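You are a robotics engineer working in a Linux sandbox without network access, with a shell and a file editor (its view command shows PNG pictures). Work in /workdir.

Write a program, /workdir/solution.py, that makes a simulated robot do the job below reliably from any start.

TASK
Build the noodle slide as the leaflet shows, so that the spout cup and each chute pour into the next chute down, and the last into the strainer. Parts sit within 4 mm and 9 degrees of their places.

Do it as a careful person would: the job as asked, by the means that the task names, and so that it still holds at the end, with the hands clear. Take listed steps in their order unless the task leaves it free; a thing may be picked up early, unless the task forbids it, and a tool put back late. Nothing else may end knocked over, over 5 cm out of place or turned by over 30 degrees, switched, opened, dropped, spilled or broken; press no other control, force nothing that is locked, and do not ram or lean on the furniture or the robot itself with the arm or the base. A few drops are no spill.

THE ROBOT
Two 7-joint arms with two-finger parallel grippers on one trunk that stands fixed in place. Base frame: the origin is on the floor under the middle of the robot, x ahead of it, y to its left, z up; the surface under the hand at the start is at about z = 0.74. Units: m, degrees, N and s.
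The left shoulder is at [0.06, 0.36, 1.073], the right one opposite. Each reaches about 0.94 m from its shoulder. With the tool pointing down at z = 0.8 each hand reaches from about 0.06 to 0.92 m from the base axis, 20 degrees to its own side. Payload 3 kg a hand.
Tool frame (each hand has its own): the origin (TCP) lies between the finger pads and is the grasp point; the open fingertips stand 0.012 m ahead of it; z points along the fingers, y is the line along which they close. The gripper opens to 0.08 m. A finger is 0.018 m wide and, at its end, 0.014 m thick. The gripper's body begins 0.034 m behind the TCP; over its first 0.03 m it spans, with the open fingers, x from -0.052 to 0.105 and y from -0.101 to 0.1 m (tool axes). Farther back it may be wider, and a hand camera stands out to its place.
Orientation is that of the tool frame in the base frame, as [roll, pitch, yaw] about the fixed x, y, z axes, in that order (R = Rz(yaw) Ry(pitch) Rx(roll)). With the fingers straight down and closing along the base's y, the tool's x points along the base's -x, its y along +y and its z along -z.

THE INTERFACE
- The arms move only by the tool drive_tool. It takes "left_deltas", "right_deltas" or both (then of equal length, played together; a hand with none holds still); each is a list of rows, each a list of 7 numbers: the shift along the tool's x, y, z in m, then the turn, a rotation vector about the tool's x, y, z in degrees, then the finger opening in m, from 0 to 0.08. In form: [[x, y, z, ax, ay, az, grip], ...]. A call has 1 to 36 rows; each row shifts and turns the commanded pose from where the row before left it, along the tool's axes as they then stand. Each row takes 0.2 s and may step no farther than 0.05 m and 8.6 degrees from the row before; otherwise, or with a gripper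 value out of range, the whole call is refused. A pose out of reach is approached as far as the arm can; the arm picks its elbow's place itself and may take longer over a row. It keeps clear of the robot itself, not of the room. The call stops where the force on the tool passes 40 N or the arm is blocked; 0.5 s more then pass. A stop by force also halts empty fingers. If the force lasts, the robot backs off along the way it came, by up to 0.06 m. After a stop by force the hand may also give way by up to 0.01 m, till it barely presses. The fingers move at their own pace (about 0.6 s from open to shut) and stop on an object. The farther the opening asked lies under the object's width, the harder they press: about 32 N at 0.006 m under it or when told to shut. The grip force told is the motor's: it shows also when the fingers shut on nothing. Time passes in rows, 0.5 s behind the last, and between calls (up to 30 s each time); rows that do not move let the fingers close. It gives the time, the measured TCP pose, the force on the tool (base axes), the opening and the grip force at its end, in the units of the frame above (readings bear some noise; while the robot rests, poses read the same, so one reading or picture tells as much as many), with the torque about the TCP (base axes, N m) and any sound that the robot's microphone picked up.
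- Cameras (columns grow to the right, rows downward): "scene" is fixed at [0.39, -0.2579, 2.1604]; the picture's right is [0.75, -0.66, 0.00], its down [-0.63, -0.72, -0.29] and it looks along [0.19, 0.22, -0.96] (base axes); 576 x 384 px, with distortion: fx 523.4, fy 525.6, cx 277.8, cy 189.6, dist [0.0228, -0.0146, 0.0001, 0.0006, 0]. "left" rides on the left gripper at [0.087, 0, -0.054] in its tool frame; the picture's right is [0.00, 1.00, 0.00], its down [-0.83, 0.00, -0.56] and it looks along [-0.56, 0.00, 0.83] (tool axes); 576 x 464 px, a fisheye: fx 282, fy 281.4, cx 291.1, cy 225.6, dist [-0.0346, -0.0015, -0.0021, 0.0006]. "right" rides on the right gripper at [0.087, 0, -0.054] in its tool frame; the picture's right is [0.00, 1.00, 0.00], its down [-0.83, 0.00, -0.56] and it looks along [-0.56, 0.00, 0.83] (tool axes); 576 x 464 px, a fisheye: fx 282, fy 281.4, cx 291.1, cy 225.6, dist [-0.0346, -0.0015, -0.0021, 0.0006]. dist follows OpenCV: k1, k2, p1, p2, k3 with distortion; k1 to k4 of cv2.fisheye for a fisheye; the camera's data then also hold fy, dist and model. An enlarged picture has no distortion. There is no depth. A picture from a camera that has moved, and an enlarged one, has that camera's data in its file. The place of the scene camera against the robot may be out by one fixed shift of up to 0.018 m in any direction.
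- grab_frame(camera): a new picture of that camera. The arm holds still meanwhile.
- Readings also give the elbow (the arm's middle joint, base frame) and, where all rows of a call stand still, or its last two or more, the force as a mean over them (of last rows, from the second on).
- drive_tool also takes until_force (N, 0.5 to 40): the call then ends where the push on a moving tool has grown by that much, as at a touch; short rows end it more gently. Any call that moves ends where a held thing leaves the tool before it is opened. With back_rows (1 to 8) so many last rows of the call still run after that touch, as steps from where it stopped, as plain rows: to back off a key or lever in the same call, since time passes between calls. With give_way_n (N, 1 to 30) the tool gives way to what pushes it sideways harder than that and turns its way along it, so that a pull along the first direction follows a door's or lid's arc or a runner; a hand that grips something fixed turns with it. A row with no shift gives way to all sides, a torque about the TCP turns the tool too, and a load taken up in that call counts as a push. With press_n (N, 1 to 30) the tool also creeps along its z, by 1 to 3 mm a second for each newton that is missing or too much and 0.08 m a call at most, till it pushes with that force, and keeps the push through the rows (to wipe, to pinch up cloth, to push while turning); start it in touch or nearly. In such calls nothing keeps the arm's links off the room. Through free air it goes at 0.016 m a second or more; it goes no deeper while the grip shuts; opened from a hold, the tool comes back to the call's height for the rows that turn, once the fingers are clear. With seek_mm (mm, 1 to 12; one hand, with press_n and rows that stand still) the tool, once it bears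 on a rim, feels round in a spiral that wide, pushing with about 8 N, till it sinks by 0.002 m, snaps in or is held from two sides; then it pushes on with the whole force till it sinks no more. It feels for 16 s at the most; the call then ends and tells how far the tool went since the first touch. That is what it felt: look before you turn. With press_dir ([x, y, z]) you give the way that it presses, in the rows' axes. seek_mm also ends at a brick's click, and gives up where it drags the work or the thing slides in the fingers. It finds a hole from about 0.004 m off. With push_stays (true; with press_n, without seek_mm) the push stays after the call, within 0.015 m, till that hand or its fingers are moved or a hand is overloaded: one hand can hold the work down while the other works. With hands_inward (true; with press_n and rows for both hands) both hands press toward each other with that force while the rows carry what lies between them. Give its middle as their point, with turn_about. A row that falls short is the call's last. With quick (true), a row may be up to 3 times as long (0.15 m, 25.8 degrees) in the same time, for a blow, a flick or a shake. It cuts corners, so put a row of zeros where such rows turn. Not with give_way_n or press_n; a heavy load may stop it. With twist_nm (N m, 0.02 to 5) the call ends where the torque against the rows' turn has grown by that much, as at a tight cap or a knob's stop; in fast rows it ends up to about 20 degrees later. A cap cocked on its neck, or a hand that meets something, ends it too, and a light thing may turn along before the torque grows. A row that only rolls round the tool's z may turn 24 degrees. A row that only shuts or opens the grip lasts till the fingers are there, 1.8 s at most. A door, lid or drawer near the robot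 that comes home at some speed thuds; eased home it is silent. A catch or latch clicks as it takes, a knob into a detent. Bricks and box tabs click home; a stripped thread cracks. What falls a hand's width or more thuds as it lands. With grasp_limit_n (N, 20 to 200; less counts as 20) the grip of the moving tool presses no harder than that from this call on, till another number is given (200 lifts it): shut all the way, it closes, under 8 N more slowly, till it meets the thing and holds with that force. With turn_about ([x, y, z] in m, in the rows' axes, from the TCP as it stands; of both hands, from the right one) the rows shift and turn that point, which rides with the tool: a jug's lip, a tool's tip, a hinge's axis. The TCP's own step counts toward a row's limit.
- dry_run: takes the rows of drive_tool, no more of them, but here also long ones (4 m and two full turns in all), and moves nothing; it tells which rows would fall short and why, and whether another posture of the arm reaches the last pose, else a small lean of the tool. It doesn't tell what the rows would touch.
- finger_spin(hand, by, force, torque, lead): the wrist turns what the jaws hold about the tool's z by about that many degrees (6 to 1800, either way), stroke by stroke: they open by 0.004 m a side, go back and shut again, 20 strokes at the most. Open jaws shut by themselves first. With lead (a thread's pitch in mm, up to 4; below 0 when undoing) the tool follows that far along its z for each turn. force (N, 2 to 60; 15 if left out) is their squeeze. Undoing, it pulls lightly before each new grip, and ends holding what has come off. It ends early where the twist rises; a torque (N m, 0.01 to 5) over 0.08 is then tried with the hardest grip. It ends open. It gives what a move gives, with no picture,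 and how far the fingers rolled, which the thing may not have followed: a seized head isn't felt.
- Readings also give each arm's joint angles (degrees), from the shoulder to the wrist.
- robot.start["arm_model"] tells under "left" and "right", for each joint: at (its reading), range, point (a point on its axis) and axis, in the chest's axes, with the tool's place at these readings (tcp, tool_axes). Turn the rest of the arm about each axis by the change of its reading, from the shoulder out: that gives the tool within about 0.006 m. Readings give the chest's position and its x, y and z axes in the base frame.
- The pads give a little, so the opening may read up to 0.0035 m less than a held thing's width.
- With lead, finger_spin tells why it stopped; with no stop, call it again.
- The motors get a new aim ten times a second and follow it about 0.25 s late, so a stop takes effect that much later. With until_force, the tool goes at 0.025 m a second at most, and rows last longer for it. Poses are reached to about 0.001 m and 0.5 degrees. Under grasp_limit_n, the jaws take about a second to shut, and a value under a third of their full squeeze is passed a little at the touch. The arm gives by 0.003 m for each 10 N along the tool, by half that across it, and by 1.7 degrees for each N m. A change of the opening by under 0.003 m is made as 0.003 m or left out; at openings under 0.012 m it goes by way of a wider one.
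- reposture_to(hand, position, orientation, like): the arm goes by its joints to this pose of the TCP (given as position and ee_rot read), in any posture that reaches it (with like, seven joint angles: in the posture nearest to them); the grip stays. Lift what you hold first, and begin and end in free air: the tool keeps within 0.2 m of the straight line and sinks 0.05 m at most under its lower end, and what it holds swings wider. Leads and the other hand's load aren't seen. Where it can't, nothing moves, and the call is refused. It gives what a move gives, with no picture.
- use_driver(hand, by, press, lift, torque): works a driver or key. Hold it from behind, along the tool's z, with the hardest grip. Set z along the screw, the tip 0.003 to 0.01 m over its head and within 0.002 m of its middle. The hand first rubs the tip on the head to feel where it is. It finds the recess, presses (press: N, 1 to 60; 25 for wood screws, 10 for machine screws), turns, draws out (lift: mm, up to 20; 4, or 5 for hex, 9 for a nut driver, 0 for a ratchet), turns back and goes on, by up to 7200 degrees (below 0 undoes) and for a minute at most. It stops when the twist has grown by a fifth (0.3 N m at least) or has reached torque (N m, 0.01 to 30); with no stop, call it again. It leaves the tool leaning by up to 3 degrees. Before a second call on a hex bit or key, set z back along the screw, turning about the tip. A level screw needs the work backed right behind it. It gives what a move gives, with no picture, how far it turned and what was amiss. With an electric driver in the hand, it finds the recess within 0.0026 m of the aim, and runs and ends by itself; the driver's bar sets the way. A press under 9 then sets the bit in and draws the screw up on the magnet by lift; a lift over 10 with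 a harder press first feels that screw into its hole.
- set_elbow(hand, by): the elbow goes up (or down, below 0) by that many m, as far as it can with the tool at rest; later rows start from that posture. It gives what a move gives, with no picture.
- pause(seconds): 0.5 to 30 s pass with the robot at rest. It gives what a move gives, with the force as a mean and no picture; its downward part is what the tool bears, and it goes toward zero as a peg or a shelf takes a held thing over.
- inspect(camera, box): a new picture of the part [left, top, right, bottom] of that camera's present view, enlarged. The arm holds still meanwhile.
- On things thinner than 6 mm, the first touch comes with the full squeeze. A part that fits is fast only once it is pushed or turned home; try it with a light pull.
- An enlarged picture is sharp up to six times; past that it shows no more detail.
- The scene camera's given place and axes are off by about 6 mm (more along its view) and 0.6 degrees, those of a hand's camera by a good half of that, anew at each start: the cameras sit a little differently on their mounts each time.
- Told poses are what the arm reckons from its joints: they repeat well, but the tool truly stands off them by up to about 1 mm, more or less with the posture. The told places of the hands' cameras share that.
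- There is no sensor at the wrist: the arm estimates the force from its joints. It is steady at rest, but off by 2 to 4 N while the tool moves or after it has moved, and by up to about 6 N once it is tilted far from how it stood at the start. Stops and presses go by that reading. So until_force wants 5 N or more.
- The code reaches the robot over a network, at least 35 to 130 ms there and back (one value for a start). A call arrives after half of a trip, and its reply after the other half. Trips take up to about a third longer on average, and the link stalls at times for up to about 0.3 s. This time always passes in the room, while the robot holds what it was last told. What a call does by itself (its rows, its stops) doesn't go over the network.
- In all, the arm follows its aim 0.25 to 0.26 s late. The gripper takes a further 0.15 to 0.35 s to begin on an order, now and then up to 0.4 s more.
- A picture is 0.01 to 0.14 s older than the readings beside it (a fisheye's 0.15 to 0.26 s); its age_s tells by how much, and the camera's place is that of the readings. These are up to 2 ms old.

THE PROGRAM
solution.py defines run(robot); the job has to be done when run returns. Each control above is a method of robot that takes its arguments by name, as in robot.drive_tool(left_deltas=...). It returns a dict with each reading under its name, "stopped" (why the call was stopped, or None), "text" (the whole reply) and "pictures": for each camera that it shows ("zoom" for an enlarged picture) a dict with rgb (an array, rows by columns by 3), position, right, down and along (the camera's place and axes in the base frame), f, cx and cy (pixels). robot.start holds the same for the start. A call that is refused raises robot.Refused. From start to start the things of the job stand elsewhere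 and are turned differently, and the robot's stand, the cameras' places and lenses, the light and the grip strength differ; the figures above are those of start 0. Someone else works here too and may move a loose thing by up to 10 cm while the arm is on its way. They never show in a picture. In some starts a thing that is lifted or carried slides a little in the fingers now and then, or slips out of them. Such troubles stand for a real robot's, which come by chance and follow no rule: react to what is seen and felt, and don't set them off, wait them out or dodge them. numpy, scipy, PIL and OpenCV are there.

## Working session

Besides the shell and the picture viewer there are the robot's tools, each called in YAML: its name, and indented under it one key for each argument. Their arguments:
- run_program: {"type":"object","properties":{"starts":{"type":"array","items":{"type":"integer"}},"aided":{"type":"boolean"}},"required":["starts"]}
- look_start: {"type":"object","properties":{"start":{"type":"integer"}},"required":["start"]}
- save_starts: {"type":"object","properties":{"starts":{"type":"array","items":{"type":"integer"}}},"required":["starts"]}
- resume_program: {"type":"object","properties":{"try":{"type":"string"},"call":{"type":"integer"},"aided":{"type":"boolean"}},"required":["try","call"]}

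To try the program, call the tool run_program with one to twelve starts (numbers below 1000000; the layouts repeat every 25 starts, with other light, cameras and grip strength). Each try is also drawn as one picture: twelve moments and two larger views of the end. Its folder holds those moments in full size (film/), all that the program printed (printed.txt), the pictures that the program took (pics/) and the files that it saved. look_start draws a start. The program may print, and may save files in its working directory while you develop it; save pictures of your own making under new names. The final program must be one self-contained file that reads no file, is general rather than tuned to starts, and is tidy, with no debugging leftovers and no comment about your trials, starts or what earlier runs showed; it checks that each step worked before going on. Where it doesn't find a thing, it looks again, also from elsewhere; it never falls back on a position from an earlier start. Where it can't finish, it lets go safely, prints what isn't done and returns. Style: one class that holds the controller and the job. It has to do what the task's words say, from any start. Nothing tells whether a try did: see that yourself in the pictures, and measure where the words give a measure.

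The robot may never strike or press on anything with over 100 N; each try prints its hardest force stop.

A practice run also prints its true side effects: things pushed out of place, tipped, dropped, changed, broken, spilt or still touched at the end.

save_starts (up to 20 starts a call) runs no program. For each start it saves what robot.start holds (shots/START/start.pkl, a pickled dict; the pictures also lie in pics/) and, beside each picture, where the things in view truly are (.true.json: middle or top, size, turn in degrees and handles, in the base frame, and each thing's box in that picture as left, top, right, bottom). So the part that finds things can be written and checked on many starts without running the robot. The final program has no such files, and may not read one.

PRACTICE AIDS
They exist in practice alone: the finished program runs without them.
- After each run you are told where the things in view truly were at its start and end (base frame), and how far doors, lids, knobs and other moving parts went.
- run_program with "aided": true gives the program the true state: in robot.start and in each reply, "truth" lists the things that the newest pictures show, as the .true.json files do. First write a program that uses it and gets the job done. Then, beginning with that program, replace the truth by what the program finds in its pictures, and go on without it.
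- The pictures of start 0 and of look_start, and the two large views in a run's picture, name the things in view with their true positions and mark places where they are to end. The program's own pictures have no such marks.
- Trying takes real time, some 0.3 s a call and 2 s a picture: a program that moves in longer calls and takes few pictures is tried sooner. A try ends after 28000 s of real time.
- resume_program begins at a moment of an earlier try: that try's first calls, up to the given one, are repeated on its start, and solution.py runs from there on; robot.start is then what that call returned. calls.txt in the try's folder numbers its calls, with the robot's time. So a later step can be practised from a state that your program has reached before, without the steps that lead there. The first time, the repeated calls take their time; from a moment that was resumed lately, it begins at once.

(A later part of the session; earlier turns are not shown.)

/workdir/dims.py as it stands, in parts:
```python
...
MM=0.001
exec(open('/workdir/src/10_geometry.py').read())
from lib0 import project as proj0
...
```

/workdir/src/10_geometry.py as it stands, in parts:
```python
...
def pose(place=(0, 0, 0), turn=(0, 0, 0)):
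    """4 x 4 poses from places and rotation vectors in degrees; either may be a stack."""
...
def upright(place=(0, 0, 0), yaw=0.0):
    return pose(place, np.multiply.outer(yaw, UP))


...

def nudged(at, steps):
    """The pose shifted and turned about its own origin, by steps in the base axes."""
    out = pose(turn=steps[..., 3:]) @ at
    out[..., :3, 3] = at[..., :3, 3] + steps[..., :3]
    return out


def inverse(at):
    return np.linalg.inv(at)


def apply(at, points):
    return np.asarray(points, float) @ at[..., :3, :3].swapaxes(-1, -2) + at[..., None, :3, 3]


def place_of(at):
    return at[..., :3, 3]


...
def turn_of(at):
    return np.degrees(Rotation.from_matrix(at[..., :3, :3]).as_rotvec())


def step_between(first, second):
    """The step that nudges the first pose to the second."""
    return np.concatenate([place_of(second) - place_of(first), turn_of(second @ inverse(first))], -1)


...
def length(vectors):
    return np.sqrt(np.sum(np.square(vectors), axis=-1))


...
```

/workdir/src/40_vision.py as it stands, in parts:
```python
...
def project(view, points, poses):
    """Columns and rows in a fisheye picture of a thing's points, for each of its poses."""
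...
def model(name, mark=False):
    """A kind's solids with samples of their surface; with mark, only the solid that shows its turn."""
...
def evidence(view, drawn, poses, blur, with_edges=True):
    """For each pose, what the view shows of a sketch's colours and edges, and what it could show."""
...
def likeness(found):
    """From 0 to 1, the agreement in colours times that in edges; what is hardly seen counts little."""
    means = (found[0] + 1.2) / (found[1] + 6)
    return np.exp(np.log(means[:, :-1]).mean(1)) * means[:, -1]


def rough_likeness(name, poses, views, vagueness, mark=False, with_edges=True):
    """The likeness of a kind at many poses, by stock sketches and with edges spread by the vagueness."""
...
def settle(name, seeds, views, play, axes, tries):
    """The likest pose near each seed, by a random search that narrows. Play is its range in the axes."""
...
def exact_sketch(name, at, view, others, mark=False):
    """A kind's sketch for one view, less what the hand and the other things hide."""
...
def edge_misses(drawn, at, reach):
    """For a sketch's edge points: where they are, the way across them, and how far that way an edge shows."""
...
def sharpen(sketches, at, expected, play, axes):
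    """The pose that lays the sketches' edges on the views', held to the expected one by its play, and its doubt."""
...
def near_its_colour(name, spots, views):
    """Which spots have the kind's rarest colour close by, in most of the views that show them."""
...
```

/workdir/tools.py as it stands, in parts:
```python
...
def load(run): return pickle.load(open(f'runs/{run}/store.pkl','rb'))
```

```bash
cd /workdir && cat src/40_vision.py
```

```text
# ---------------------------------------------------------------- pictures

COLOURS = ("dark", "red", "green", "yellow", "navy", "blue", "paper", "cream", "white")
SLANTS = 6


def ramp(value, low, high):
    return np.clip((value - low) / (high - low), 0, 1)


def white_of(rgb):
    """The logarithm of white's red, green and blue, by the gripper's grey body at the picture's foot."""
    return np.log(np.median(rgb[425:455, 200:380].reshape(-1, 3), 0) + 8.0) + [0.32, 0.37, 0.42]


def colour_maps(rgb, white):
    """How well each pixel matches each colour."""
    logs = np.log(cv2.GaussianBlur(rgb.astype(np.float32), (0, 0), 0.7) + 8) - white.astype(np.float32)
    warm, cool, light = logs[..., 0] - logs[..., 1], logs[..., 2] - logs[..., 1], logs.mean(-1)
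    plain = ramp(abs(warm - 0.02), 0.14, 0.07)
    grey = plain * ramp(abs(cool - 0.01), 0.15, 0.07)
    maps = {
        "dark": ramp(light, -0.7, -1.4),
        "red": ramp(warm + cool, 0.15, 0.45),
        "green": ramp(warm, -0.02, -0.12) * ramp(cool, -0.15, -0.35),
        "yellow": ramp(warm, 0.03, 0.1) * ramp(warm + cool, -0.12, -0.28),
        "navy": ramp(cool - warm, 0.12, 0.28) * ramp(light, -0.35, -0.6),
        "blue": ramp(cool - warm, 0.07, 0.17) * ramp(light, -0.8, -0.5),
        "paper": grey * ramp(light, -0.4, -0.15),
        "cream": plain * ramp(cool, -0.03, -0.1) * ramp(cool, -0.65, -0.45) * ramp(light, -1.3, -0.7),
        "white": grey * ramp(light, -0.9, -0.3)}
    return [maps[name] for name in COLOURS]


def gradients(rgb):
    """The picture's slopes to the right and downward, as shares of the brightness about."""
    smooth = cv2.GaussianBlur(rgb.astype(np.float32), (0, 0), 0.9)
    about = 8 * (cv2.GaussianBlur(smooth.mean(-1), (0, 0), 6)[..., None] * 0.5 + 90)
    return cv2.Sobel(smooth, -1, 1, 0) / about, cv2.Sobel(smooth, -1, 0, 1) / about


def edge_maps(right, down):
    """Thin edges, sorted by the slant of their normals."""
    angle = 0.5 * np.arctan2(2 * dot(right, down), dot(right, right) - dot(down, down))
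    strength = np.sqrt(dot(right, right) + dot(down, down))
    rows, columns = np.indices(angle.shape, np.float32)
    beside = [cv2.remap(strength, columns + way * np.cos(angle), rows + way * np.sin(angle), cv2.INTER_LINEAR)
              for way in (-1, 1)]
    thin = ramp(strength, 0.012, 0.045) * (strength >= np.maximum(*beside))
    return [thin * ramp(abs(wrap(np.degrees(angle) - slant * 180 / SLANTS, 180)), 35, 20) for slant in range(SLANTS)]


def blurred(view, blur):
    """The colour maps, then the edge maps, as rows of pixels, spread by about so many pixels."""
    spread = 2.0 ** int(np.clip(np.round(np.log2(max(blur, 1))), 0, 3))
    if spread not in view.spread:
        maps = [cv2.GaussianBlur(each, (0, 0), 0.6 * spread) for each in view.colours]
        maps += [np.minimum(cv2.GaussianBlur(each, (0, 0), spread) * spread * 2.5, 1) for each in view.edges]
        view.spread[spread] = (np.reshape(maps, (len(maps), -1)) * 255).astype(np.uint8)
    return view.spread[spread]


def project(view, points, poses):
    """Columns and rows in a fisheye picture of a thing's points, for each of its poses."""
    into = (inverse(view.camera) @ poses)[..., :3, :].astype(np.float32)
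    local = into.reshape(-1, 4) @ np.vstack([points.T, np.ones(len(points))]).astype(np.float32)
    x, y, z = np.moveaxis(local.reshape(*into.shape[:-1], len(points)), -2, 0)
    aside = np.sqrt(x * x + y * y + 1e-12)
    angle = np.arctan2(aside, z)
    square, lens = angle * angle, view.lens
    scale = angle * (1 + square * (lens.k[0] + square * (lens.k[1] + square * (lens.k[2] + square * lens.k[3])))) / aside
    return x * scale * lens.fx + lens.cx, y * scale * lens.fy + lens.cy


def pixels(view, columns, rows):
    """Flat indices of these pixels; the picture's border stands for all beyond it."""
    height, width = view.free.shape
    return (np.clip(rows + 0.5, 0, height - 1).astype(np.int32) * width
            + np.clip(columns + 0.5, 0, width - 1).astype(np.int32))


def in_sight(view, points, at):
    return view.free.ravel()[pixels(view, *project(view, points, at))]


def lens_circle(lens, shape):
    free = np.zeros(shape, np.uint8)
    cv2.circle(free, (int(lens.cx), int(lens.cy)), int(lens.fx), 1, -1)
    free[:3], free[-3:], free[:, :3], free[:, -3:] = 0, 0, 0, 0
    return free.astype(bool)


def without(view, balls):
    """The view less the pixels that the balls cover."""
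    free = view.free.astype(np.uint8)
    distance = length(balls[:, :3] - place_of(view.camera))
    shown = distance > 4 * balls[:, 3]
    radii = view.lens.fx * balls[shown, 3] / distance[shown] * 1.3
    for column, row, radius in zip(*project(view, balls[shown, :3], pose()), radii):
        cv2.circle(free, (int(column), int(row)), int(radius) + 1, 0, -1)
    return Record(**{**vars(view), "free": free.astype(bool)})


# ---------------------------------------------------------------- matching models to pictures

@lru_cache(maxsize=None)
def model(name, mark=False):
    """A kind's solids with samples of their surface; with mark, only the solid that shows its turn."""
    solids = KINDS[name].solids[-1:] if mark else KINDS[name].solids
    rough = surface(solids, 4 * MM)[0]
    size = length(np.ptp(rough, axis=0))
    points, normals, colours = surface(solids, float(np.clip(size / 60, 1.0 * MM, 4 * MM)))
    return Record(solids=solids, own=placed(KINDS[name].solids, pose()), size=size, points=points, normals=normals,
                  colours=colours, palette=sorted(set(colours)), middle=(rough.min(0) + rough.max(0)) / 2)


@lru_cache(maxsize=None)
def outline_balls(name):
    return balls_over(KINDS[name].solids, 5 * MM)


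def sketch(shape, eye, per_colour, spacing):
    """What an eye in a model's frame sees of it: coloured points, and points on edges with tangents."""
    facing = dot(shape.normals, unit(eye - shape.points)).clip(0)
    patches, areas = [], []
    for colour in shape.palette:
        weights = facing * (shape.colours == colour) + 1e-12
        points = shape.points[spread_evenly(weights, 2 * per_colour)]
        shown = ~hidden(points, eye, shape.own)
        patches.append(points[spread_evenly(shown + 1e-9, per_colour)])
        areas.append(weights.sum() * shown.mean())
    points, tangents = edges(shape.solids, eye, spacing)
    shown = (length(np.cross(tangents, unit(points - eye))) > 0.3) & ~hidden(points, eye, shape.own)
    say = np.diag(ramp(np.array(areas) / (sum(areas) + 1.0), 0.0, 0.03))
    return Record(patches=np.vstack(patches), says=np.repeat(say, per_colour, 0), points=points[shown],
                  tangents=tangents[shown],
                  channels=np.repeat([COLOURS.index(colour) for colour in shape.palette], per_colour))


@lru_cache(maxsize=None)
def stock_sketch(name, mark, azimuth, elevation):
    shape = model(name, mark)
    eye = shape.middle + apply(upright(yaw=azimuth) @ pose(turn=(0, -elevation, 0)), [0.3, 0, 0])[0]
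    drawn = sketch(shape, eye, 24, shape.size / 35)
    every = slice(None, None, len(drawn.points) // 110 + 1)
    drawn.points, drawn.tangents = drawn.points[every], drawn.tangents[every]
    return drawn


def edge_normals(view, drawn, poses):
    """Where a sketch's edge points show, and the angles of their normals there."""
    columns, rows = project(view, drawn.points, poses)
    next_columns, next_rows = project(view, drawn.points + 0.5 * MM * drawn.tangents, poses)
    return columns, rows, np.arctan2(next_columns - columns, rows - next_rows)


def evidence(view, drawn, poses, blur, with_edges=True):
    """For each pose, what the view shows of a sketch's colours and edges, and what it could show."""
    maps, free = blurred(view, blur), view.free.ravel()
    out = np.zeros((2, len(poses), drawn.says.shape[1] + 1))
    at = pixels(view, *project(view, drawn.patches, poses))
    out[:, :, :-1] = (maps[drawn.channels, at] * free[at]) @ drawn.says / 255, free[at] @ drawn.says
    if with_edges:
        columns, rows, angles = edge_normals(view, drawn, poses)
        at, slants = pixels(view, columns, rows), np.round(angles / np.pi * SLANTS).astype(int) % SLANTS
        out[:, :, -1] = (maps[len(COLOURS) + slants, at] * free[at]).sum(1) / 255, free[at].sum(1)
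    return out


def likeness(found):
    """From 0 to 1, the agreement in colours times that in edges; what is hardly seen counts little."""
    means = (found[0] + 1.2) / (found[1] + 6)
    return np.exp(np.log(means[:, :-1]).mean(1)) * means[:, -1]


def rough_likeness(name, poses, views, vagueness, mark=False, with_edges=True):
    """The likeness of a kind at many poses, by stock sketches and with edges spread by the vagueness."""
    shape = model(name, mark)
    found = np.zeros((2, len(poses), len(shape.palette) + 1))
    for view in views:
        way = np.einsum("ni,nij->nj", place_of(view.camera) - place_of(poses), poses[:, :3, :3]) - shape.middle
        azimuth = np.round(np.degrees(np.arctan2(way[:, 1], way[:, 0])) / 15) * 15
        elevation = np.round(np.degrees(np.arcsin(unit(way)[:, 2])) / 15) * 15
        sides_seen, which = np.unique(azimuth + 1j * elevation, return_inverse=True)
        blur = vagueness * view.lens.fx / np.median(length(way))
        for index, side in enumerate(sides_seen):
            chosen = np.flatnonzero(which == index)
            drawn = stock_sketch(name, mark, side.real, side.imag)
            found[:, chosen] += evidence(view, drawn, poses[chosen], blur, with_edges)
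    return likeness(found)


def settle(name, seeds, views, play, axes, tries):
    """The likest pose near each seed, by a random search that narrows. Play is its range in the axes."""
    chance = np.random.default_rng(0)
    vagueness, shrink = max(*play[:3], np.radians(min(play[3:].max(), 10)) * model(name).size / 4), 1.0
    while True:
        steps = chance.normal(size=(len(seeds), tries, 2, 3)) * play.reshape(2, 3) * shrink
        steps[:, 0] = 0
        tried = nudged(seeds[:, None], (steps @ axes.T).reshape(len(seeds), tries, 6))
        scores = rough_likeness(name, tried.reshape(-1, 4, 4), views, 0.6 * vagueness * shrink).reshape(-1, tries)
        seeds = tried[np.arange(len(seeds)), scores.argmax(1)]
        shrink *= 0.7
        if vagueness * shrink < 0.6 * MM:
            return seeds, scores.max(1)


def exact_sketch(name, at, view, others, mark=False):
    """A kind's sketch for one view, less what the hand and the other things hide."""
    shape, eye = model(name, mark), place_of(view.camera)
    own_eye = apply(inverse(at), eye)[0]
    scale = view.lens.fx / length(own_eye - shape.middle)
    drawn = sketch(shape, own_eye, 60, min(2.2 / scale, shape.size / 25))
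    shown = [in_sight(view, points, at) & ~hidden(apply(at, points), eye, others)
             for points in (drawn.patches, drawn.points)]
    return Record(patches=drawn.patches, channels=drawn.channels, says=drawn.says * shown[0][:, None],
                  points=drawn.points[shown[1]], tangents=drawn.tangents[shown[1]], view=view, scale=scale,
                  share=shown[1].sum() / max(len(shown[1]), 1))


def edge_misses(drawn, at, reach):
    """For a sketch's edge points: where they are, the way across them, and how far that way an edge shows."""
    view, points = drawn.view, apply(at, drawn.points)
    across = unit(np.cross(drawn.tangents @ at[:3, :3].T, points - place_of(view.camera)))
    steps = np.linspace(-reach, reach, 17)
    columns, rows = project(view, points, pose(across[:1] * 0))
    next_columns, next_rows = project(view, points + reach * across, pose())
    lines = [np.float32(here[:, None] + (there - here)[:, None] * steps / reach)
             for here, there in ((columns[0], next_columns), (rows[0], next_rows))]
    right, down = (cv2.remap(slope, *lines, cv2.INTER_LINEAR) for slope in view.gradients)
    angles = edge_normals(view, drawn, at)[2][:, None, None]
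    strength = length(right * np.cos(angles) + down * np.sin(angles))
    askew = length(down * np.cos(angles) - right * np.sin(angles))
    before, middle, after = strength[:, :-2], strength[:, 1:-1], strength[:, 2:]
    peaks = (middle > before) & (middle >= after) & (middle > 0.015) & (askew[:, 1:-1] < 0.5 * middle)
    best = np.argmax(peaks * np.sqrt(middle) * np.exp(-2 * (steps[1:-1] / reach) ** 2), 1)
    before, middle, after, found = (values[np.arange(len(best)), best] for values in (before, middle, after, peaks))
    miss = steps[best + 1] + 0.5 * (before - after) / (before - 2 * middle + after - 1e-9) * (steps[1] - steps[0])
    weight = np.minimum(middle / 0.06, 1) / (1 + (2.5 * miss / reach) ** 2) ** 2
    return points[found], across[found], miss[found], weight[found]


def sharpen(sketches, at, expected, play, axes):
    """The pose that lays the sketches' edges on the views', held to the expected one by its play, and its doubt."""
    both = np.kron(np.eye(2), axes)
    stiffness = both @ np.diag(play ** -2.0) @ both.T
    for reach in (4.0, 3.0, 3.0, 2.2, 2.2, 2.2):
        normal, pull = stiffness.copy(), stiffness @ step_between(at, expected)
        for drawn in sketches:
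            if len(drawn.points):
                points, across, miss, weight = edge_misses(drawn, at, reach / drawn.scale)
                rows = np.hstack([across, np.radians(np.cross(points - place_of(at), across))])
                weighted = rows.T * weight * (drawn.scale / 0.8) ** 2
                normal += weighted @ rows
                pull += weighted @ miss
        at = nudged(at, np.linalg.solve(normal, pull))
    return at, np.linalg.inv(normal)


def measure(name, expected, views, others, play, axes=np.eye(3), mark=False):
    """A kind's pose near an expected one, its doubt, its likeness and how much of it the best view shows.

    With mark, its turn is read anew from the solid that shows it.
    """
    at = settle(name, expected[None], views, play * 0.7, axes, 150)[0][0]
    if mark:
        turned = at @ upright(yaw=np.arange(0, KINDS[name].period, 3.0))
        spin = turned[np.argmax(rough_likeness(name, turned, views, 1.2 * MM, mark=True))]
        at, expected = spin, expected @ upright(yaw=yaw_of(inverse(expected) @ spin))
    sketches = [exact_sketch(name, at, view, others) for view in views]
    at, doubt = sharpen(sketches, at, expected, play, axes)
    found = sum(evidence(drawn.view, drawn, at[None], 1) for drawn in sketches)
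    return Record(pose=at, doubt=doubt, likeness=likeness(found)[0], share=max(drawn.share for drawn in sketches))


def near_its_colour(name, spots, views):
    """Which spots have the kind's rarest colour close by, in most of the views that show them."""
    shape = model(name)
    channel = min(COLOURS.index(colour) for colour in shape.palette)
    middles = spots + shape.middle * UP
    votes, voters = np.zeros((2, len(spots)))
    for view in views:
        gaps = cv2.distanceTransform(np.uint8((view.colours[channel] < 0.6) | ~view.free), cv2.DIST_L2, 3).ravel()
        at = pixels(view, *project(view, middles, pose()))
        shown = view.free.ravel()[at]
        votes += shown & (gaps[at] / view.lens.fx * length(middles - place_of(view.camera)) < 0.03)
        voters += shown
    return votes > 0.45 * voters


def search(name, poses, step, views):
    """Of many poses on a grid, the few that settle into the best likeness."""
    poses = poses[near_its_colour(name, place_of(poses), views)]
    if not len(poses):
        return []
    match = rough_likeness(name, poses, views, 0.6 * step, with_edges=False)
    poses = poses[np.argsort(-match)[:4000]]
    match = rough_likeness(name, poses, views, 0.6 * step)
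    extent = apply(poses, np.array([[-1, 0, 0], [1, 0, 0]]) * model(name).size / 3 * (KINDS[name].period > 90))
    seeds = []
    while len(seeds) < 25 and match.max() > 0:
        seeds.append(poses[np.argmax(match)])
        match[length(extent - extent[np.argmax(match)]).max(1) < 2.5 * step] = 0
    play = np.array([step, step, 1 * MM, 0, 0, np.degrees(2.5 * step / model(name).size)]) * 0.7
    seeds, match = settle(name, np.array(seeds), views, play, np.eye(3), 30)
    return seeds[np.argsort(-match)[:3]]
```

```bash
cd /workdir && cat devlib.py t1.py t2.py t3.py
```

```text
import pickle,glob,numpy as np
def build(files=None,extra=''):
    src=''.join(open(f).read() for f in (files or sorted(glob.glob('/workdir/src/*.py'))))+extra
    return src
NAMES={'noodle basin':'basin','bamboo chute':'chute','spout cup lid':'lid','water pump':'pump','noodle strainer':'strainer','relish dish':'dish','noodle slide leaflet':'leaflet'}
OFF={'chute':-0.0014,'spout cup':0.0128}
def true_things(truth,G):
    out=[]
    for x in truth:
        n=NAMES.get(x['name'],x['name'])
        if n not in G['KINDS'] or 'centre' not in x: continue
        yaw=x['yaw']+(90 if n in('blue tray','leaflet') else 0)
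        c=np.array(x['centre']); z=x['foot_top_z'][0]; z=0.7437 if abs(z-0.744)<1e-4 else z
        o=OFF.get(n,0)+(0.048 if n=='leaflet' else 0)
        out.append((n,G['upright']([c[0]-o*np.cos(np.radians(yaw)),c[1]-o*np.sin(np.radians(yaw)),z],yaw)))
    return out
def merged(st):
    out=[]
    for o in st:
        for x in o['truth']:
            if not any(y['name']==x['name'] and np.linalg.norm(np.subtract(y.get('centre',0),x.get('centre',0)))<0.02 for y in out): out.append(x)
    return out
from devlib import *
import time,sys
exec(build())
np.set_printoptions(precision=2,suppress=True,linewidth=200)
def mkview(o,mount=np.eye(4),white=None):
    p=o['pic']; r=o['read']; h=o['cam']
    told=pose(p['position']); told[:3,:3]=Rotation.from_matrix(np.stack([p['right'],p['down'],p['along']],1)).as_matrix()
    tool=pose(r[h+'_position']); tool[:3,:3]=Rotation.from_euler('xyz',r[h+'_ee_rot'],degrees=True).as_matrix()
    rgb=p['rgb']
    v=Record(hand=h,told=told,camera=told@mount,tool=tool,rgb=rgb,spread={},lens=Record(fx=float(p['f']),fy=float(p['fy']),cx=float(p['cx']),cy=float(p['cy']),k=[float(k) for k in p['dist']]))
    v.colours=colour_maps(rgb,white_of(rgb) if white is None else white); v.gradients=gradients(rgb); v.edges=edge_maps(*v.gradients)
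    v.free=lens_circle(v.lens,rgb.shape[:2])
    return without(v,moved(np.vstack([PALM,fingers(r[h+'_gripper_width'])]),tool))
from t1 import *
import t1
fish=project
def project2(view,points):
    if view.lens.dist is not None: return fish(view,points)
    l=(points-place_of(view.camera))@view.camera[:3,:3]
    return (l[...,:2]/l[...,2:]*view.lens.focus+view.lens.middle).astype(np.float32)
t1.project=project2
def mkzoom(o,f):
    p=o['pic']; v=Record(**vars(f)); v.levels={}
    rgb=p['rgb']; v.lens=Record(focus=np.float32([p['f'],p['f']]),middle=np.float32([p['cx'],p['cy']]),dist=None)
    white=np.log(np.median(f.rgb[425:455,200:380].reshape(-1,3),0)+8.)+[0.32,0.37,0.42]
    v.colours=colour_maps(rgb,white); v.gradients=gradients(rgb); v.edges=edge_maps(*v.gradients)
    yy,xx=np.indices(rgb.shape[:2]); d=np.stack([(xx-p['cx'])/p['f'],(yy-p['cy'])/p['f'],1+0*xx],-1)
    v.free=in_sight(f,apply(v.camera,d.reshape(-1,3))).reshape(576,576); v.free[[0,-1]]=0; v.free[:,[0,-1]]=0
    return v
def calibrate(V,B):
    mo={h:pose() for h in HANDS}
    for it,play in enumerate(([.008,.008,.006,.7,.7,2],[.003,.003,.003,.7,.7,.7],[.003,.003,.003,.7,.7,.7])):
        for v in V: v.camera=v.told@mo[v.hand]
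        M=[measure('basin',B,[v],[],np.array(play)) for v in V]
        W=[np.linalg.inv(np.linalg.cholesky(m.doubt/4+np.diag([.4*MM]*3+[.04]*3)**2)) for m in M]
        B0=upright([*place_of(B)[:2],0.74],yaw_of(B))
        def un(x): return {'right':pose(x[0:3]*MM,x[3:6]),'left':pose(x[6:9]*MM,x[9:12])},nudged(B0,x[12:]*[MM,MM,MM,1,1,1])
        def res(x):
            mo,b=un(x)
            return np.concatenate([w@step_between(b,v.told@mo[v.hand]@inverse(v.camera)@m.pose) for v,m,w in zip(V,M,W)]+[x/np.array([5,5,5,.5,.5,.5]*2+[50,50,.5,.02,.02,50])])
        r=least_squares(res,np.zeros(18)); mo,B=un(r.x)
        if it!=1: print('   ',r.x[:12],place_of(B)*1000,'rms',np.sqrt((r.fun[:-18].reshape(6,-1)**2).mean(1)))
    return mo,M
for s in (0,3,6,10,13,15,17,20):
    st=pickle.load(open(f'runs/013_start{s}/store.pkl','rb')); TT=true_things(merged(st),globals())
    V=[mkview(st[i]) for i in (0,2,4,8,10,12)]; Z=[mkzoom(st[i+1],v) for i,v in zip((0,2,4,8,10,12),V)]
    B=[a for n,a in TT if n=='basin'][0]; print(s,place_of(B)*1000)
    mo,M=calibrate(V,B); calibrate(Z,B)
    pickle.dump(mo,open(f'runs/013_start{s}/mounts.pkl','wb'))
print(np.sqrt(np.diag(M[0].doubt))*[1e3,1e3,1e3,1,1,1])
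from t1 import *
def floor_at(spots,found):
    z=np.full(len(spots),TABLE_HEIGHT)
    for n,a in found:
        if 'tray' in n:
            l=apply(inverse(a),spots); z[(abs(l[:,:2])<KINDS[n].solids[0].high[:2]).all(1)]+=TRAY_FLOOR
    return z
for s in [int(a) for a in sys.argv[1:]] or (0,3,6,10,13,15,17,20):
    st=pickle.load(open(f'runs/013_start{s}/store.pkl','rb')); TT=true_things(merged(st),globals())
    mo=pickle.load(open(f'runs/013_start{s}/mounts.pkl','rb'))
    V=[mkview(st[i],mo[st[i]['cam']]) for i in (0,2,4,8,10,12)]; W=V
    found=[]; print('start',s); T0=time.time()
    for name in ['basin','blue tray','cream tray','leaflet','tallest pillar','tall pillar','short pillar','shortest pillar','chute','chute','chute','spout cup','strainer','dish','dish','pump','lid']:
        t0=time.time(); size=model(name).size
        step=float(np.clip(size/20,5*MM,20*MM))
        g=np.stack(np.meshgrid(np.arange(0.48,1.2 if name=='leaflet' else 1.02,step),np.arange(-0.75,0.75,step),[0.]),-1).reshape(-1,3)
        g[:,2]=floor_at(g,found if size<0.3 else [])
        for n,a in found:
            if model(n).size<0.3: g=g[length((g-place_of(a))[:,:2])>0.025]
        period=KINDS[name].period; mark='pillar' in name or 'cup' in name
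        turns=int(np.ceil(np.radians(period)*size/2.5/step)) if period>90 else 1
        G=search(name,upright(g[:,None],np.arange(turns)*period/turns).reshape(-1,4,4),step,W); t1=time.time()
        others=[b for n,a in found if 'tray' not in n for b in placed(KINDS[n].solids,a)]
        M=[]
        for a in G:
            vs=[v for v in V if in_sight(v,model(name).points[::20],a).mean()>0.3]
            vs=sorted(vs,key=lambda v:length(place_of(v.camera)-place_of(a)))[:3]
            if vs: M.append(measure(name,a,vs,others,np.array([3*MM,3*MM,1*MM,.1,.1,3 if period else .01]),mark=mark))
        if not M: print(name,'NONE'); continue
        m=max(M,key=lambda m:m.likeness); found.append((name,m.pose))
        if size<0.3: W=[without(v,moved(outline_balls(name),m.pose)) for v in W]
        T=[a for n,a in TT if n==name]
        e=min((step_between(a,m.pose) for a in T),key=lambda e:length(e[:2])) if T else np.r_[place_of(m.pose),0,0,yaw_of(m.pose)]
        w=wrap(e[5],period) if period and name!='pump' else 0
        if length(e[:2])>0.003 or abs(w)>4 or m.likeness<0.35 or len(sys.argv)==2: print('  %-16s'%name,'err',e[:3]*1000,'yaw %.0f'%w,'like',np.array([m.likeness for m in M]),'t %.1f %.1f'%(t1-t0,time.time()-t1))
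    print('  time',time.time()-T0)
```

View /workdir/start0/pics/000_scene.png

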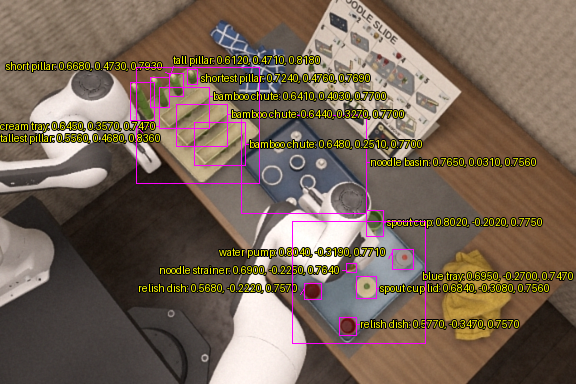

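```bash
cd /workdir && cat lib0.py | head -120; ls runs; ls v | head -50; python3 -c "
import json;d=json.load(open('shots/0/pics/000_scene.true.json')) if 0 else None
" ; ls shots/0 shots/0/pics; cat truths.py | head -40
```

```text
import numpy as np, cv2, pickle, json, time
from scipy.spatial.transform import Rotation as Rot

def down(yaw=0.0, pitch=0.0):
    """fingers down; yaw 0: tool x along base -x. pitch>0 leans the fingers toward the tool's -x (forward)"""
    return Rot.from_euler('z', yaw, degrees=True).as_matrix() @ Rot.from_euler('y', -pitch, degrees=True).as_matrix() @ np.diag([-1.,1,-1])

class B:
    def __init__(s, robot):
        s.r=robot; s.last=robot.start; s.grip={'left':0.08,'right':0.08}; s.n=0; s.store=[]
        for h in s.grip: s.grip[h]=min(0.08,max(0,robot.start[h+'_gripper_width']))
    def pose(s,h):
        return np.array(s.last[h+'_position'],float), Rot.from_euler('xyz',s.last[h+'_ee_rot'],degrees=True).as_matrix()
    def call(s,name,**k):
        out=getattr(s.r,name)(**k)
        if 'left_position' in out: s.last=out
        return out
    def rows(s,p0,R0,p1,R1,g,step=0.045,turn=8.0):
        rv=Rot.from_matrix(R0.T@R1).as_rotvec()
        n=int(max(1,np.ceil(np.linalg.norm(p1-p0)/step),np.ceil(np.degrees(np.linalg.norm(rv))/turn)))
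        rows=[];R=R0
        for i in range(n):
            d=R.T@(p1-p0)/n
            rows.append([*map(float,d),*map(float,np.degrees(rv)/n),float(g)])
            R=R@Rot.from_rotvec(rv/n).as_matrix()
        return rows
    def move(s,h,p,R=None,g=None,step=0.045,turn=8.0,**k):
        p0,R0=s.pose(h)
        if R is None: R=R0
        if g is not None: s.grip[h]=g
        rows=s.rows(p0,R0,np.array(p,float),R,s.grip[h],step,turn)
        for i in range(0,len(rows),36):
            out=s.call('drive_tool',**{h+'_deltas':rows[i:i+36]},**k)
            if out['stopped']: print('stopped',out['stopped']); break
        q,Q=s.pose(h)
        if getattr(s,'loud',True): print(h,'->',np.round(p,4),'err mm',np.round((q-p)*1000,1),'ang',round(np.degrees(np.linalg.norm(Rot.from_matrix(Q.T@R).as_rotvec())),2),'F',out[h+'_ft_force'],'w',out[h+'_gripper_width'],'j',out[h+'_joint angles'])
        return out
    def shot(s,cam,box=None,tag=''):
        out=s.call('grab_frame',camera=cam) if box is None else s.call('inspect',camera=cam,box=[int(b) for b in box])
        p=out['pictures'][cam if box is None else 'zoom']
        s.store.append(dict(tag=tag,cam=cam,pic=p,truth=out.get('truth'),read={k:v for k,v in s.last.items() if k not in('pictures','text','truth','arm_model')}))
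        return p
    def save(s):
        pickle.dump(s.store,open('store.pkl','wb'))

def project(pic, P):
    P=np.atleast_2d(np.array(P,float))-pic['position']
    x,y,z=P@pic['right'],P@pic['down'],P@pic['along']
    fy=pic.get('fy',pic['f'])
    if pic.get('model')=='fisheye':
        r=np.hypot(x,y)+1e-12; t=np.arctan2(r,z); k=pic['dist']
        d=t*(1+k[0]*t**2+k[1]*t**4+k[2]*t**6+k[3]*t**8)
        u,v=x/r*d,y/r*d
    else:
        u,v=x/z,y/z
        if pic.get('model')=='radial':
            k1,k2,p1,p2,k3=pic['dist']; r2=u*u+v*v; s=1+k1*r2+k2*r2**2+k3*r2**3
            u,v=u*s+2*p1*u*v+p2*(r2+2*u*u), v*s+p1*(r2+2*v*v)+2*p2*u*v
    return np.stack([pic['f']*u+pic['cx'],fy*v+pic['cy']],1)

def still(b,h,n=2,g=None):
    if g is not None: b.grip[h]=g
    out=b.call('drive_tool',**{h+'_deltas':[[0,0,0,0,0,0,b.grip[h]]]*n})
    return out
def truths(out):
    T={}
    for t in out['truth']: T.setdefault(t['name'],[]).append(t)
    return T
def zoom(b,h,P,w=100,tag=''):
    p=b.store[b.full]['pic']
    u,v=project(p,P)[0]
    w=min(w,440); u=np.clip(u,w/2,576-w/2); v=np.clip(v,w/2,464-w/2)
    return b.shot(h,[u-w/2,v-w/2,u+w/2,v+w/2],tag)
def full(b,h,tag=''):
    b.call('pause',seconds=0.6)
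    p=b.shot(h,tag=tag); b.full=len(b.store)-1
    return p

CAMP=np.array([0.0865,0,-0.054]); CAMA=np.array([-0.5618,0,0.8273])
def view(b,h,P,dist,yaw,pitch,off=0):
    """camera axis (turned by off degrees toward picture-up) passes through P"""
    R=down(yaw,pitch)
    a=Rot.from_euler('y',off,degrees=True).as_matrix()@CAMA
    p=np.array(P)-R@(CAMP+dist*a)
    return b.move(h,p,R)
def zoom3(b,h,P,rad,tag=''):
    p=b.store[b.full]['pic']
    d=np.linalg.norm(np.array(P)-p['position'])
    w=max(96,2*282*rad/d)
    return zoom(b,h,P,w,tag)
003_start0
004_start0
005_start0
006_start6
007_start0
008_start0
009_start0
010_start0
011_start0
012_start0
013_start0
013_start10
013_start13
013_start15
013_start17
013_start20
013_start3
013_start6
014_start0
015_start0
a.png
b.png
shots/0:
pics
start.pkl

shots/0/pics:
000_left.json
000_left.png
000_left.true.json
000_right.json
000_right.png
000_right.true.json
000_scene.json
000_scene.png
000_scene.true.json
import json,pickle
def truth(s):
    out=[]
    for c in ('scene','right','left'):
        for x in json.load(open(f'shots/{s}/pics/000_{c}.true.json'))['things']:
            if not any(y['name']==x['name'] and y['centre']==x['centre'] for y in out): out.append(x)
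    return out
if __name__=='__main__':
  for s in range(25):
    t=truth(s)
    f=lambda n:' '.join('(%.2f,%.2f,%d)'%(x['centre'][0],x['centre'][1],x['yaw']) for x in t if x['name']==n)
    print(s,'B',f('noodle basin'),'cup',f('spout cup'),'lid',f('spout cup lid'),'pump',f('water pump'),'str',f('noodle strainer'),'dish',f('relish dish'))
    print('    P',f('shortest pillar'),f('short pillar'),f('tall pillar'),f('tallest pillar'),'C',f('bamboo chute'),'leaf',f('noodle slide leaflet'))
  names={}
  for s in range(25):
    for x in truth(s): names.setdefault(x['name'],set()).add((tuple(x['size']),x['tilt']) if 'size' in x else None)
  for k,v in names.items(): print(k,list(v)[:4])
  print([x for x in truth(6) if 'leaf' in x['name'] or 'towel' in x['name']])
```

```bash
cd /workdir && cp -r src src_old && python3 - <<'EOF'
import re
g=open('src/10_geometry.py').read()
g=g.replace('''def nudged(at, steps):
    """The pose shifted and turned about its own origin, by steps in the base axes."""
    out = pose(turn=steps[..., 3:]) @ at
    out[..., :3, 3] = at[..., :3, 3] + steps[..., :3]
    return out
''','''def nudged(at, steps):
    """The pose after steps of a shift and a turn each, in its own axes."""
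    return at @ pose(steps[..., :3], steps[..., 3:])
''')
g=g.replace('''    return np.concatenate([place_of(second) - place_of(first), turn_of(second @ inverse(first))], -1)
''','''    way = inverse(first) @ second
    return np.concatenate([place_of(way), turn_of(way)], -1)
''')
open('src/10_geometry.py','w').write(g)

v=open('src/40_vision.py').read()
a=v.index('def settle('); b=v.index('def exact_sketch(')
v=v[:a]+'''def settle(name, pivots, inner, views, play, tries):
    """The likest place near each pivot, by a random search that narrows. The kind stands at inner from its pivot."""
    chance = np.random.default_rng(0)
    lever = length(apply(inner, model(name).middle)[0]) + model(name).size / 4
    vagueness, shrink = max(*play[:3], np.radians(min(play[3:].max(), 10)) * lever / 2), 1.0
    while True:
        steps = chance.normal(size=(len(pivots), tries, 6)) * play * shrink
        steps[:, 0] = 0
        tried = nudged(pivots[:, None], steps)
        scores = rough_likeness(name, tried.reshape(-1, 4, 4) @ inner, views, 0.6 * vagueness * shrink)
        scores = scores.reshape(-1, tries)
        pivots = tried[np.arange(len(pivots)), scores.argmax(1)]
        shrink *= 0.7
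        if vagueness * shrink < 0.6 * MM:
            return pivots, scores.max(1)


'''+v[b:]
v=v.replace('''    columns, rows = project(view, points, pose(across[:1] * 0))
    next_columns, next_rows = project(view, points + reach * across, pose())
    lines = [np.float32(here[:, None] + (there - here)[:, None] * steps / reach)
             for here, there in ((columns[0], next_columns), (rows[0], next_rows))]
''','''    lines = [np.float32(here[:, None] + (there - here)[:, None] * steps / reach)
             for here, there in zip(project(view, points, pose()), project(view, points + reach * across, pose()))]
''')
a=v.index('def sharpen('); b=v.index('def near_its_colour(')
v=v[:a]+'''def sharpen(sketches, pivot, inner, expected, play):
    """The pivot that lays the sketches' edges on the views', held to the expected one by its play, and its doubt."""
    stiffness = np.diag(play ** -2.0)
    for reach in (4.0, 3.0, 3.0, 2.2, 2.2, 2.2):
        normal, pull = stiffness.copy(), stiffness @ step_between(pivot, expected)
        for drawn in sketches:
            if len(drawn.points):
                points, across, miss, weight = edge_misses(drawn, pivot @ inner, reach / drawn.scale)
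                points, across = apply(inverse(pivot), points), across @ pivot[:3, :3]
                rows = np.hstack([across, np.radians(np.cross(points, across))])
                weighted = rows.T * weight * (drawn.scale / 0.8) ** 2
                normal += weighted @ rows
                pull += weighted @ miss
        pivot = nudged(pivot, np.linalg.solve(normal, pull))
    return pivot, np.linalg.inv(normal)


def measure(name, expected, views, others, play, pivot=None):
    """A kind's pose near an expected one, its doubt, its likeness and how much of it the best view shows.

    The play, in mm and degrees, tells how far it may have shifted along and turned about the pivot's axes.
    """
    pivot = upright(place_of(expected)) if pivot is None else pivot
    inner, play = inverse(pivot) @ expected, np.multiply(play, [MM, MM, MM, 1, 1, 1])
    rough = settle(name, pivot[None], inner, views, play * 0.7, 150)[0][0]
    sketches = [exact_sketch(name, rough @ inner, view, others) for view in views]
    fine, doubt = sharpen(sketches, rough, inner, pivot, play)
    found = sum(evidence(drawn.view, drawn, (fine @ inner)[None], 1) for drawn in sketches)
    return Record(pose=fine @ inner, doubt=doubt, likeness=likeness(found)[0], found=found[:, 0],
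                  share=max(drawn.share for drawn in sketches))


def turned_by_mark(name, at, views):
    """The pose turned about its own axis to where the kind's mark shows best."""
    turned = at @ upright(yaw=np.arange(-0.5, 0.5, 1 / 120) * KINDS[name].period)
    return turned[np.argmax(rough_likeness(name, turned, views, 1.2 * MM, mark=True))]


'''+v[b:]
v=v.replace('''    seeds, match = settle(name, np.array(seeds), views, play, np.eye(3), 30)
''','''    seeds, match = settle(name, np.array(seeds), pose(), views, play, 30)
''')
open('src/40_vision.py','w').write(v)
EOF
python3 - <<'EOF'
import pickle
s=pickle.load(open('/workdir/shots/0/start.pkl','rb'))
print([k for k in s]); print(s['arm_model']['left']['range'], s['arm_model']['left']['point'][0]); print({k:(v if k!='rgb' else v.shape) for k,v in s['pictures']['left'].items()})
EOF
cd /workdir; python3 truths.py | head -52 | cut -c1-260; cat runs/015_start0/calls.txt | head -20
```

```text
['stopped', 'text', 'clock', 'left_position', 'left_ee_rot', 'left_ft_force', 'left_moment', 'left_gripper_width', 'left_finger_force', 'left_joint angles', 'left_elbow', 'right_position', 'right_ee_rot', 'right_ft_force', 'right_moment', 'right_gripper_width', 'right_finger_force', 'right_joint angles', 'right_elbow', 'chest position', 'chest axes', 'pictures', 'arm_model']
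[[-164.0, 164.0], [-99.0, 99.0], [-164.0, 164.0], [6.0, 174.0], [-164.0, 164.0], [-33.0, 179.0], [-209.0, 119.0]] [0.06, 0.36, 0.0]
{'position': array([0.3607, 0.2834, 1.0955]), 'right': array([ 3.e-04,  1.e+00, -2.e-04]), 'down': array([ 0.8274, -0.    ,  0.5616]), 'along': array([ 5.616e-01, -4.000e-04, -8.274e-01]), 'f': 282.0, 'cx': 291.1, 'cy': 225.6, 'fy': 281.4, 'dist': array([-0.0346, -0.0015, -0.0021,  0.0006]), 'model': 'fisheye', 'age_s': 0.235, 'rgb': (464, 576, 3)}
0 B (0.77,0.03,-92) cup (0.80,-0.20,-128) lid (0.68,-0.31,176) pump (0.80,-0.32,115) str (0.69,-0.23,-180) dish (0.57,-0.22,70) (0.58,-0.35,42)
    P (0.72,0.48,2) (0.67,0.47,2) (0.61,0.47,2) (0.56,0.47,2) C (0.65,0.25,2) (0.64,0.33,2) (0.64,0.40,2) leaf 
1 B (0.76,0.06,-91) cup (0.88,-0.24,-5) lid (0.71,-0.26,152) pump (0.79,-0.25,161) str (0.69,-0.15,-126) dish (0.59,-0.14,-159) (0.62,-0.26,-34)
    P (0.75,0.53,-5) (0.69,0.54,-5) (0.64,0.54,-5) (0.58,0.55,-5) C (0.64,0.32,-5) (0.65,0.40,-5) (0.66,0.47,-5) leaf 
2 B (0.77,0.01,-87) cup (0.82,-0.22,-52) lid (0.73,-0.33,91) pump (0.82,-0.34,-56) str (0.65,-0.21,-27) dish (0.57,-0.23,93) (0.62,-0.32,-177)
    P (0.73,0.47,3) (0.67,0.47,3) (0.62,0.47,3) (0.56,0.47,3) C (0.65,0.25,3) (0.65,0.32,3) (0.65,0.40,3) leaf 
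3 B (0.83,-0.00,-10) cup (0.85,-0.24,54) lid (0.74,-0.32,177) pump (0.81,-0.35,150) str (0.74,-0.25,79) dish (0.65,-0.24,122) (0.66,-0.31,107)
    P (0.79,0.47,0) (0.73,0.47,0) (0.68,0.47,0) (0.62,0.47,0) C (0.70,0.24,0) (0.70,0.32,0) (0.70,0.40,0) leaf 
4 B (0.74,-0.07,-87) cup (0.80,-0.32,167) lid (0.66,-0.45,-96) pump (0.77,-0.45,103) str (0.67,-0.29,113) dish (0.59,-0.33,180) (0.59,-0.41,180)
    P (0.74,0.36,0) (0.68,0.36,0) (0.63,0.36,0) (0.57,0.36,0) C (0.65,0.14,0) (0.65,0.22,0) (0.65,0.30,0) leaf 
5 B (0.74,-0.11,-94) cup (0.83,-0.37,-33) lid (0.69,-0.47,180) pump (0.77,-0.49,-156) str (0.72,-0.40,-90) dish (0.63,-0.40,-15) (0.59,-0.47,180)
    P (0.74,0.33,0) (0.69,0.33,0) (0.63,0.33,0) (0.57,0.33,0) C (0.66,0.11,0) (0.66,0.18,0) (0.69,0.27,5) leaf 
6 B (0.79,-0.02,-167) cup (0.93,-0.35,84) lid (0.73,-0.44,-179) pump (0.94,-0.44,55) str (0.76,-0.36,-98) dish (0.65,-0.31,10) (0.61,-0.45,-59)
    P (0.79,0.41,0) (0.74,0.41,0) (0.68,0.41,0) (0.62,0.41,0) C (0.71,0.19,0) (0.71,0.26,0) (0.71,0.34,0) leaf 
7 B (0.75,0.07,-87) cup (0.89,-0.21,69) lid (0.69,-0.28,-180) pump (0.76,-0.19,-180) str (0.68,-0.20,-106) dish (0.57,-0.18,-24) (0.59,-0.24,-93)
    P (0.74,0.52,0) (0.68,0.52,0) (0.63,0.52,0) (0.57,0.52,0) C (0.65,0.29,0) (0.65,0.37,0) (0.65,0.45,0) leaf 
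8 B (0.77,-0.03,-83) cup (0.87,-0.34,-130) lid (0.68,-0.39,-34) pump (0.77,-0.36,-120) str (0.74,-0.27,-162) dish (0.59,-0.27,-180) (0.60,-0.38,5)
    P (0.75,0.42,-5) (0.69,0.42,-5) (0.64,0.43,-5) (0.58,0.43,-5) C (0.64,0.21,-5) (0.65,0.28,-5) (0.66,0.36,-5) leaf 
9 B (0.75,0.01,-91) cup (0.90,-0.27,-55) lid (0.72,-0.31,-96) pump (0.89,-0.36,-91) str (0.76,-0.22,27) dish (0.58,-0.20,131) (0.59,-0.35,81)
    P (0.74,0.47,0) (0.68,0.47,0) (0.63,0.47,0) (0.57,0.47,0) C (0.63,0.25,-1) (0.65,0.32,0) (0.65,0.40,0) leaf 
10 B (0.80,-0.13,178) cup (0.85,-0.42,142) lid (0.73,-0.46,164) pump (0.93,-0.51,-4) str (0.73,-0.37,-101) dish (0.62,-0.40,-170) (0.66,-0.48,76)
    P (0.79,0.33,1) (0.73,0.33,1) (0.68,0.33,1) (0.62,0.33,1) C (0.71,0.11,1) (0.70,0.18,1) (0.70,0.26,1) leaf 
11 B (0.79,-0.08,-90) cup (0.93,-0.30,64) lid (0.74,-0.42,180) pump (0.92,-0.46,128) str (0.76,-0.31,35) dish (0.65,-0.36,52) (0.64,-0.45,-117)
    P (0.80,0.36,-3) (0.74,0.36,-3) (0.69,0.37,-3) (0.63,0.37,-3) C (0.67,0.15,-5) (0.70,0.22,-3) (0.71,0.30,-3) leaf 
12 B (0.75,0.08,-94) cup (0.80,-0.18,58) lid (0.70,-0.29,-176) pump (0.80,-0.28,85) str (0.68,-0.16,-12) dish (0.60,-0.20,-176) (0.60,-0.31,-139)
    P (0.73,0.54,3) (0.67,0.53,3) (0.62,0.53,3) (0.56,0.53,3) C (0.66,0.31,3) (0.65,0.39,3) (0.65,0.46,3) leaf 
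13 B (0.74,-0.12,-93) cup (0.81,-0.37,-165) lid (0.66,-0.49,-69) pump (0.89,-0.51,-61) str (0.69,-0.38,180) dish (0.59,-0.40,73) (0.61,-0.33,-2)
    P (0.72,0.33,0) (0.67,0.33,0) (0.61,0.33,0) (0.55,0.33,0) C (0.59,0.12,-178) (0.64,0.18,0) (0.64,0.26,0) leaf 
14 B (0.83,-0.04,-94) cup (0.84,-0.27,-90) lid (0.72,-0.40,-74) pump (0.83,-0.37,172) str (0.72,-0.28,-92) dish (0.65,-0.28,180) (0.65,-0.36,180)
    P (0.79,0.42,-2) (0.73,0.42,-2) (0.67,0.43,-2) (0.62,0.43,-2) C (0.69,0.20,-2) (0.69,0.28,-2) (0.70,0.36,-2) leaf 
15 B (0.78,0.04,-171) cup (0.88,-0.23,85) lid (0.62,-0.35,165) pump (0.81,-0.35,35) str (0.72,-0.25,-160) dish (0.59,-0.20,28) (0.61,-0.28,90)
    P (0.72,0.48,1) (0.67,0.48,1) (0.61,0.48,1) (0.56,0.48,1) C (0.59,0.27,-1) (0.64,0.34,1) (0.58,0.40,-178) leaf 
16 B (0.76,0.00,-84) cup (0.87,-0.27,-55) lid (0.58,-0.40,97) pump (0.77,-0.38,114) str (0.70,-0.24,59) dish (0.61,-0.24,20) (0.57,-0.31,-93)
    P (0.73,0.45,1) (0.67,0.45,1) (0.61,0.45,1) (0.56,0.45,1) C (0.65,0.23,1) (0.64,0.31,1) (0.64,0.38,1) leaf 
17 B (0.78,0.03,-99) cup (0.89,-0.23,-90) lid (0.69,-0.33,179) pump (0.81,-0.35,-122) str (0.73,-0.20,64) dish (0.58,-0.19,-61) (0.59,-0.32,179)
    P (0.74,0.48,-2) (0.69,0.48,-2) (0.63,0.48,-2) (0.58,0.49,-2) C (0.61,0.27,-1) (0.65,0.34,-2) (0.62,0.41,-10) leaf 
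18 B (0.81,0.03,167) cup (0.94,-0.25,113) lid (0.76,-0.38,30) pump (0.81,-0.27,70) str (0.74,-0.28,180) dish (0.62,-0.25,-58) (0.66,-0.39,49)
    P (0.78,0.46,-1) (0.73,0.46,-1) (0.67,0.46,-1) (0.62,0.46,-1) C (0.69,0.24,-1) (0.69,0.31,-1) (0.70,0.39,-1) leaf 
19 B (0.76,-0.06,172) cup (0.81,-0.31,105) lid (0.73,-0.41,-92) pump (0.82,-0.40,61) str (0.71,-0.31,77) dish (0.62,-0.29,-71) (0.65,-0.39,113)
    P (0.72,0.41,0) (0.67,0.41,0) (0.61,0.41,0) (0.55,0.41,0) C (0.64,0.19,0) (0.64,0.27,0) (0.67,0.34,-178) leaf 
20 B (0.79,-0.07,-94) cup (0.93,-0.29,-24) lid (0.74,-0.42,180) pump (0.81,-0.42,-61) str (0.80,-0.30,70) dish (0.65,-0.37,-35) (0.62,-0.45,-97)
    P (0.78,0.38,2) (0.73,0.38,2) (0.67,0.38,2) (0.62,0.37,2) C (0.71,0.16,2) (0.65,0.23,-170) (0.71,0.32,175) leaf 
21 B (0.81,0.02,-92) cup (0.91,-0.20,107) lid (0.74,-0.33,180) pump (0.86,-0.35,137) str (0.77,-0.24,-121) dish (0.67,-0.18,109) (0.65,-0.32,180)
    P (0.79,0.47,0) (0.73,0.47,0) (0.68,0.47,0) (0.62,0.47,0) C (0.70,0.24,0) (0.66,0.32,1) (0.68,0.40,-171) leaf 
22 B (0.76,-0.12,-91) cup (0.82,-0.35,-41) lid (0.70,-0.44,-93) pump (0.82,-0.45,19) str (0.71,-0.37,176) dish (0.62,-0.32,121) (0.58,-0.48,-76)
    P (0.73,0.32,1) (0.68,0.32,1) (0.62,0.32,1) (0.56,0.32,1) C (0.65,0.10,1) (0.65,0.17,1) (0.67,0.24,-179) leaf 
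23 B (0.78,-0.06,166) cup (0.86,-0.28,-141) lid (0.71,-0.41,87) pump (0.81,-0.41,-33) str (0.72,-0.30,45) dish (0.56,-0.30,148) (0.62,-0.43,168)
    P (0.74,0.39,-4) (0.69,0.40,-4) (0.63,0.40,-4) (0.58,0.41,-4) C (0.64,0.18,-4) (0.65,0.25,-4) (0.65,0.33,-4) leaf 
24 B (0.79,0.04,-88) cup (0.79,-0.20,-90) lid (0.70,-0.28,179) pump (0.78,-0.31,70) str (0.71,-0.20,4) dish (0.59,-0.19,65) (0.59,-0.30,-180)
    P (0.74,0.48,1) (0.69,0.48,1) (0.63,0.48,1) (0.58,0.48,1) C (0.61,0.26,-2) (0.66,0.34,1) (0.60,0.41,-2) leaf 
noodle basin [((0.3, 0.22, 0.032), 0)]
shortest pillar [((0.026, 0.026, 0.05), 0)]
1 2.5 s drive_tool
2 4.8 s drive_tool
3 7.6 s drive_tool
4 8.6 s drive_tool
5 9.9 s drive_tool
6 10.9 s drive_tool
7 12.1 s drive_tool
8 14.9 s drive_tool
9 16.0 s drive_tool
10 17.0 s drive_tool
11 19.1 s drive_tool
12 20.1 s drive_tool
13 22.4 s drive_tool
14 23.6 s drive_tool
15 24.4 s drive_tool
16 25.4 s drive_tool
17 27.9 s drive_tool
18 28.9 s drive_tool
19 30.1 s drive_tool
20 30.9 s drive_tool
```

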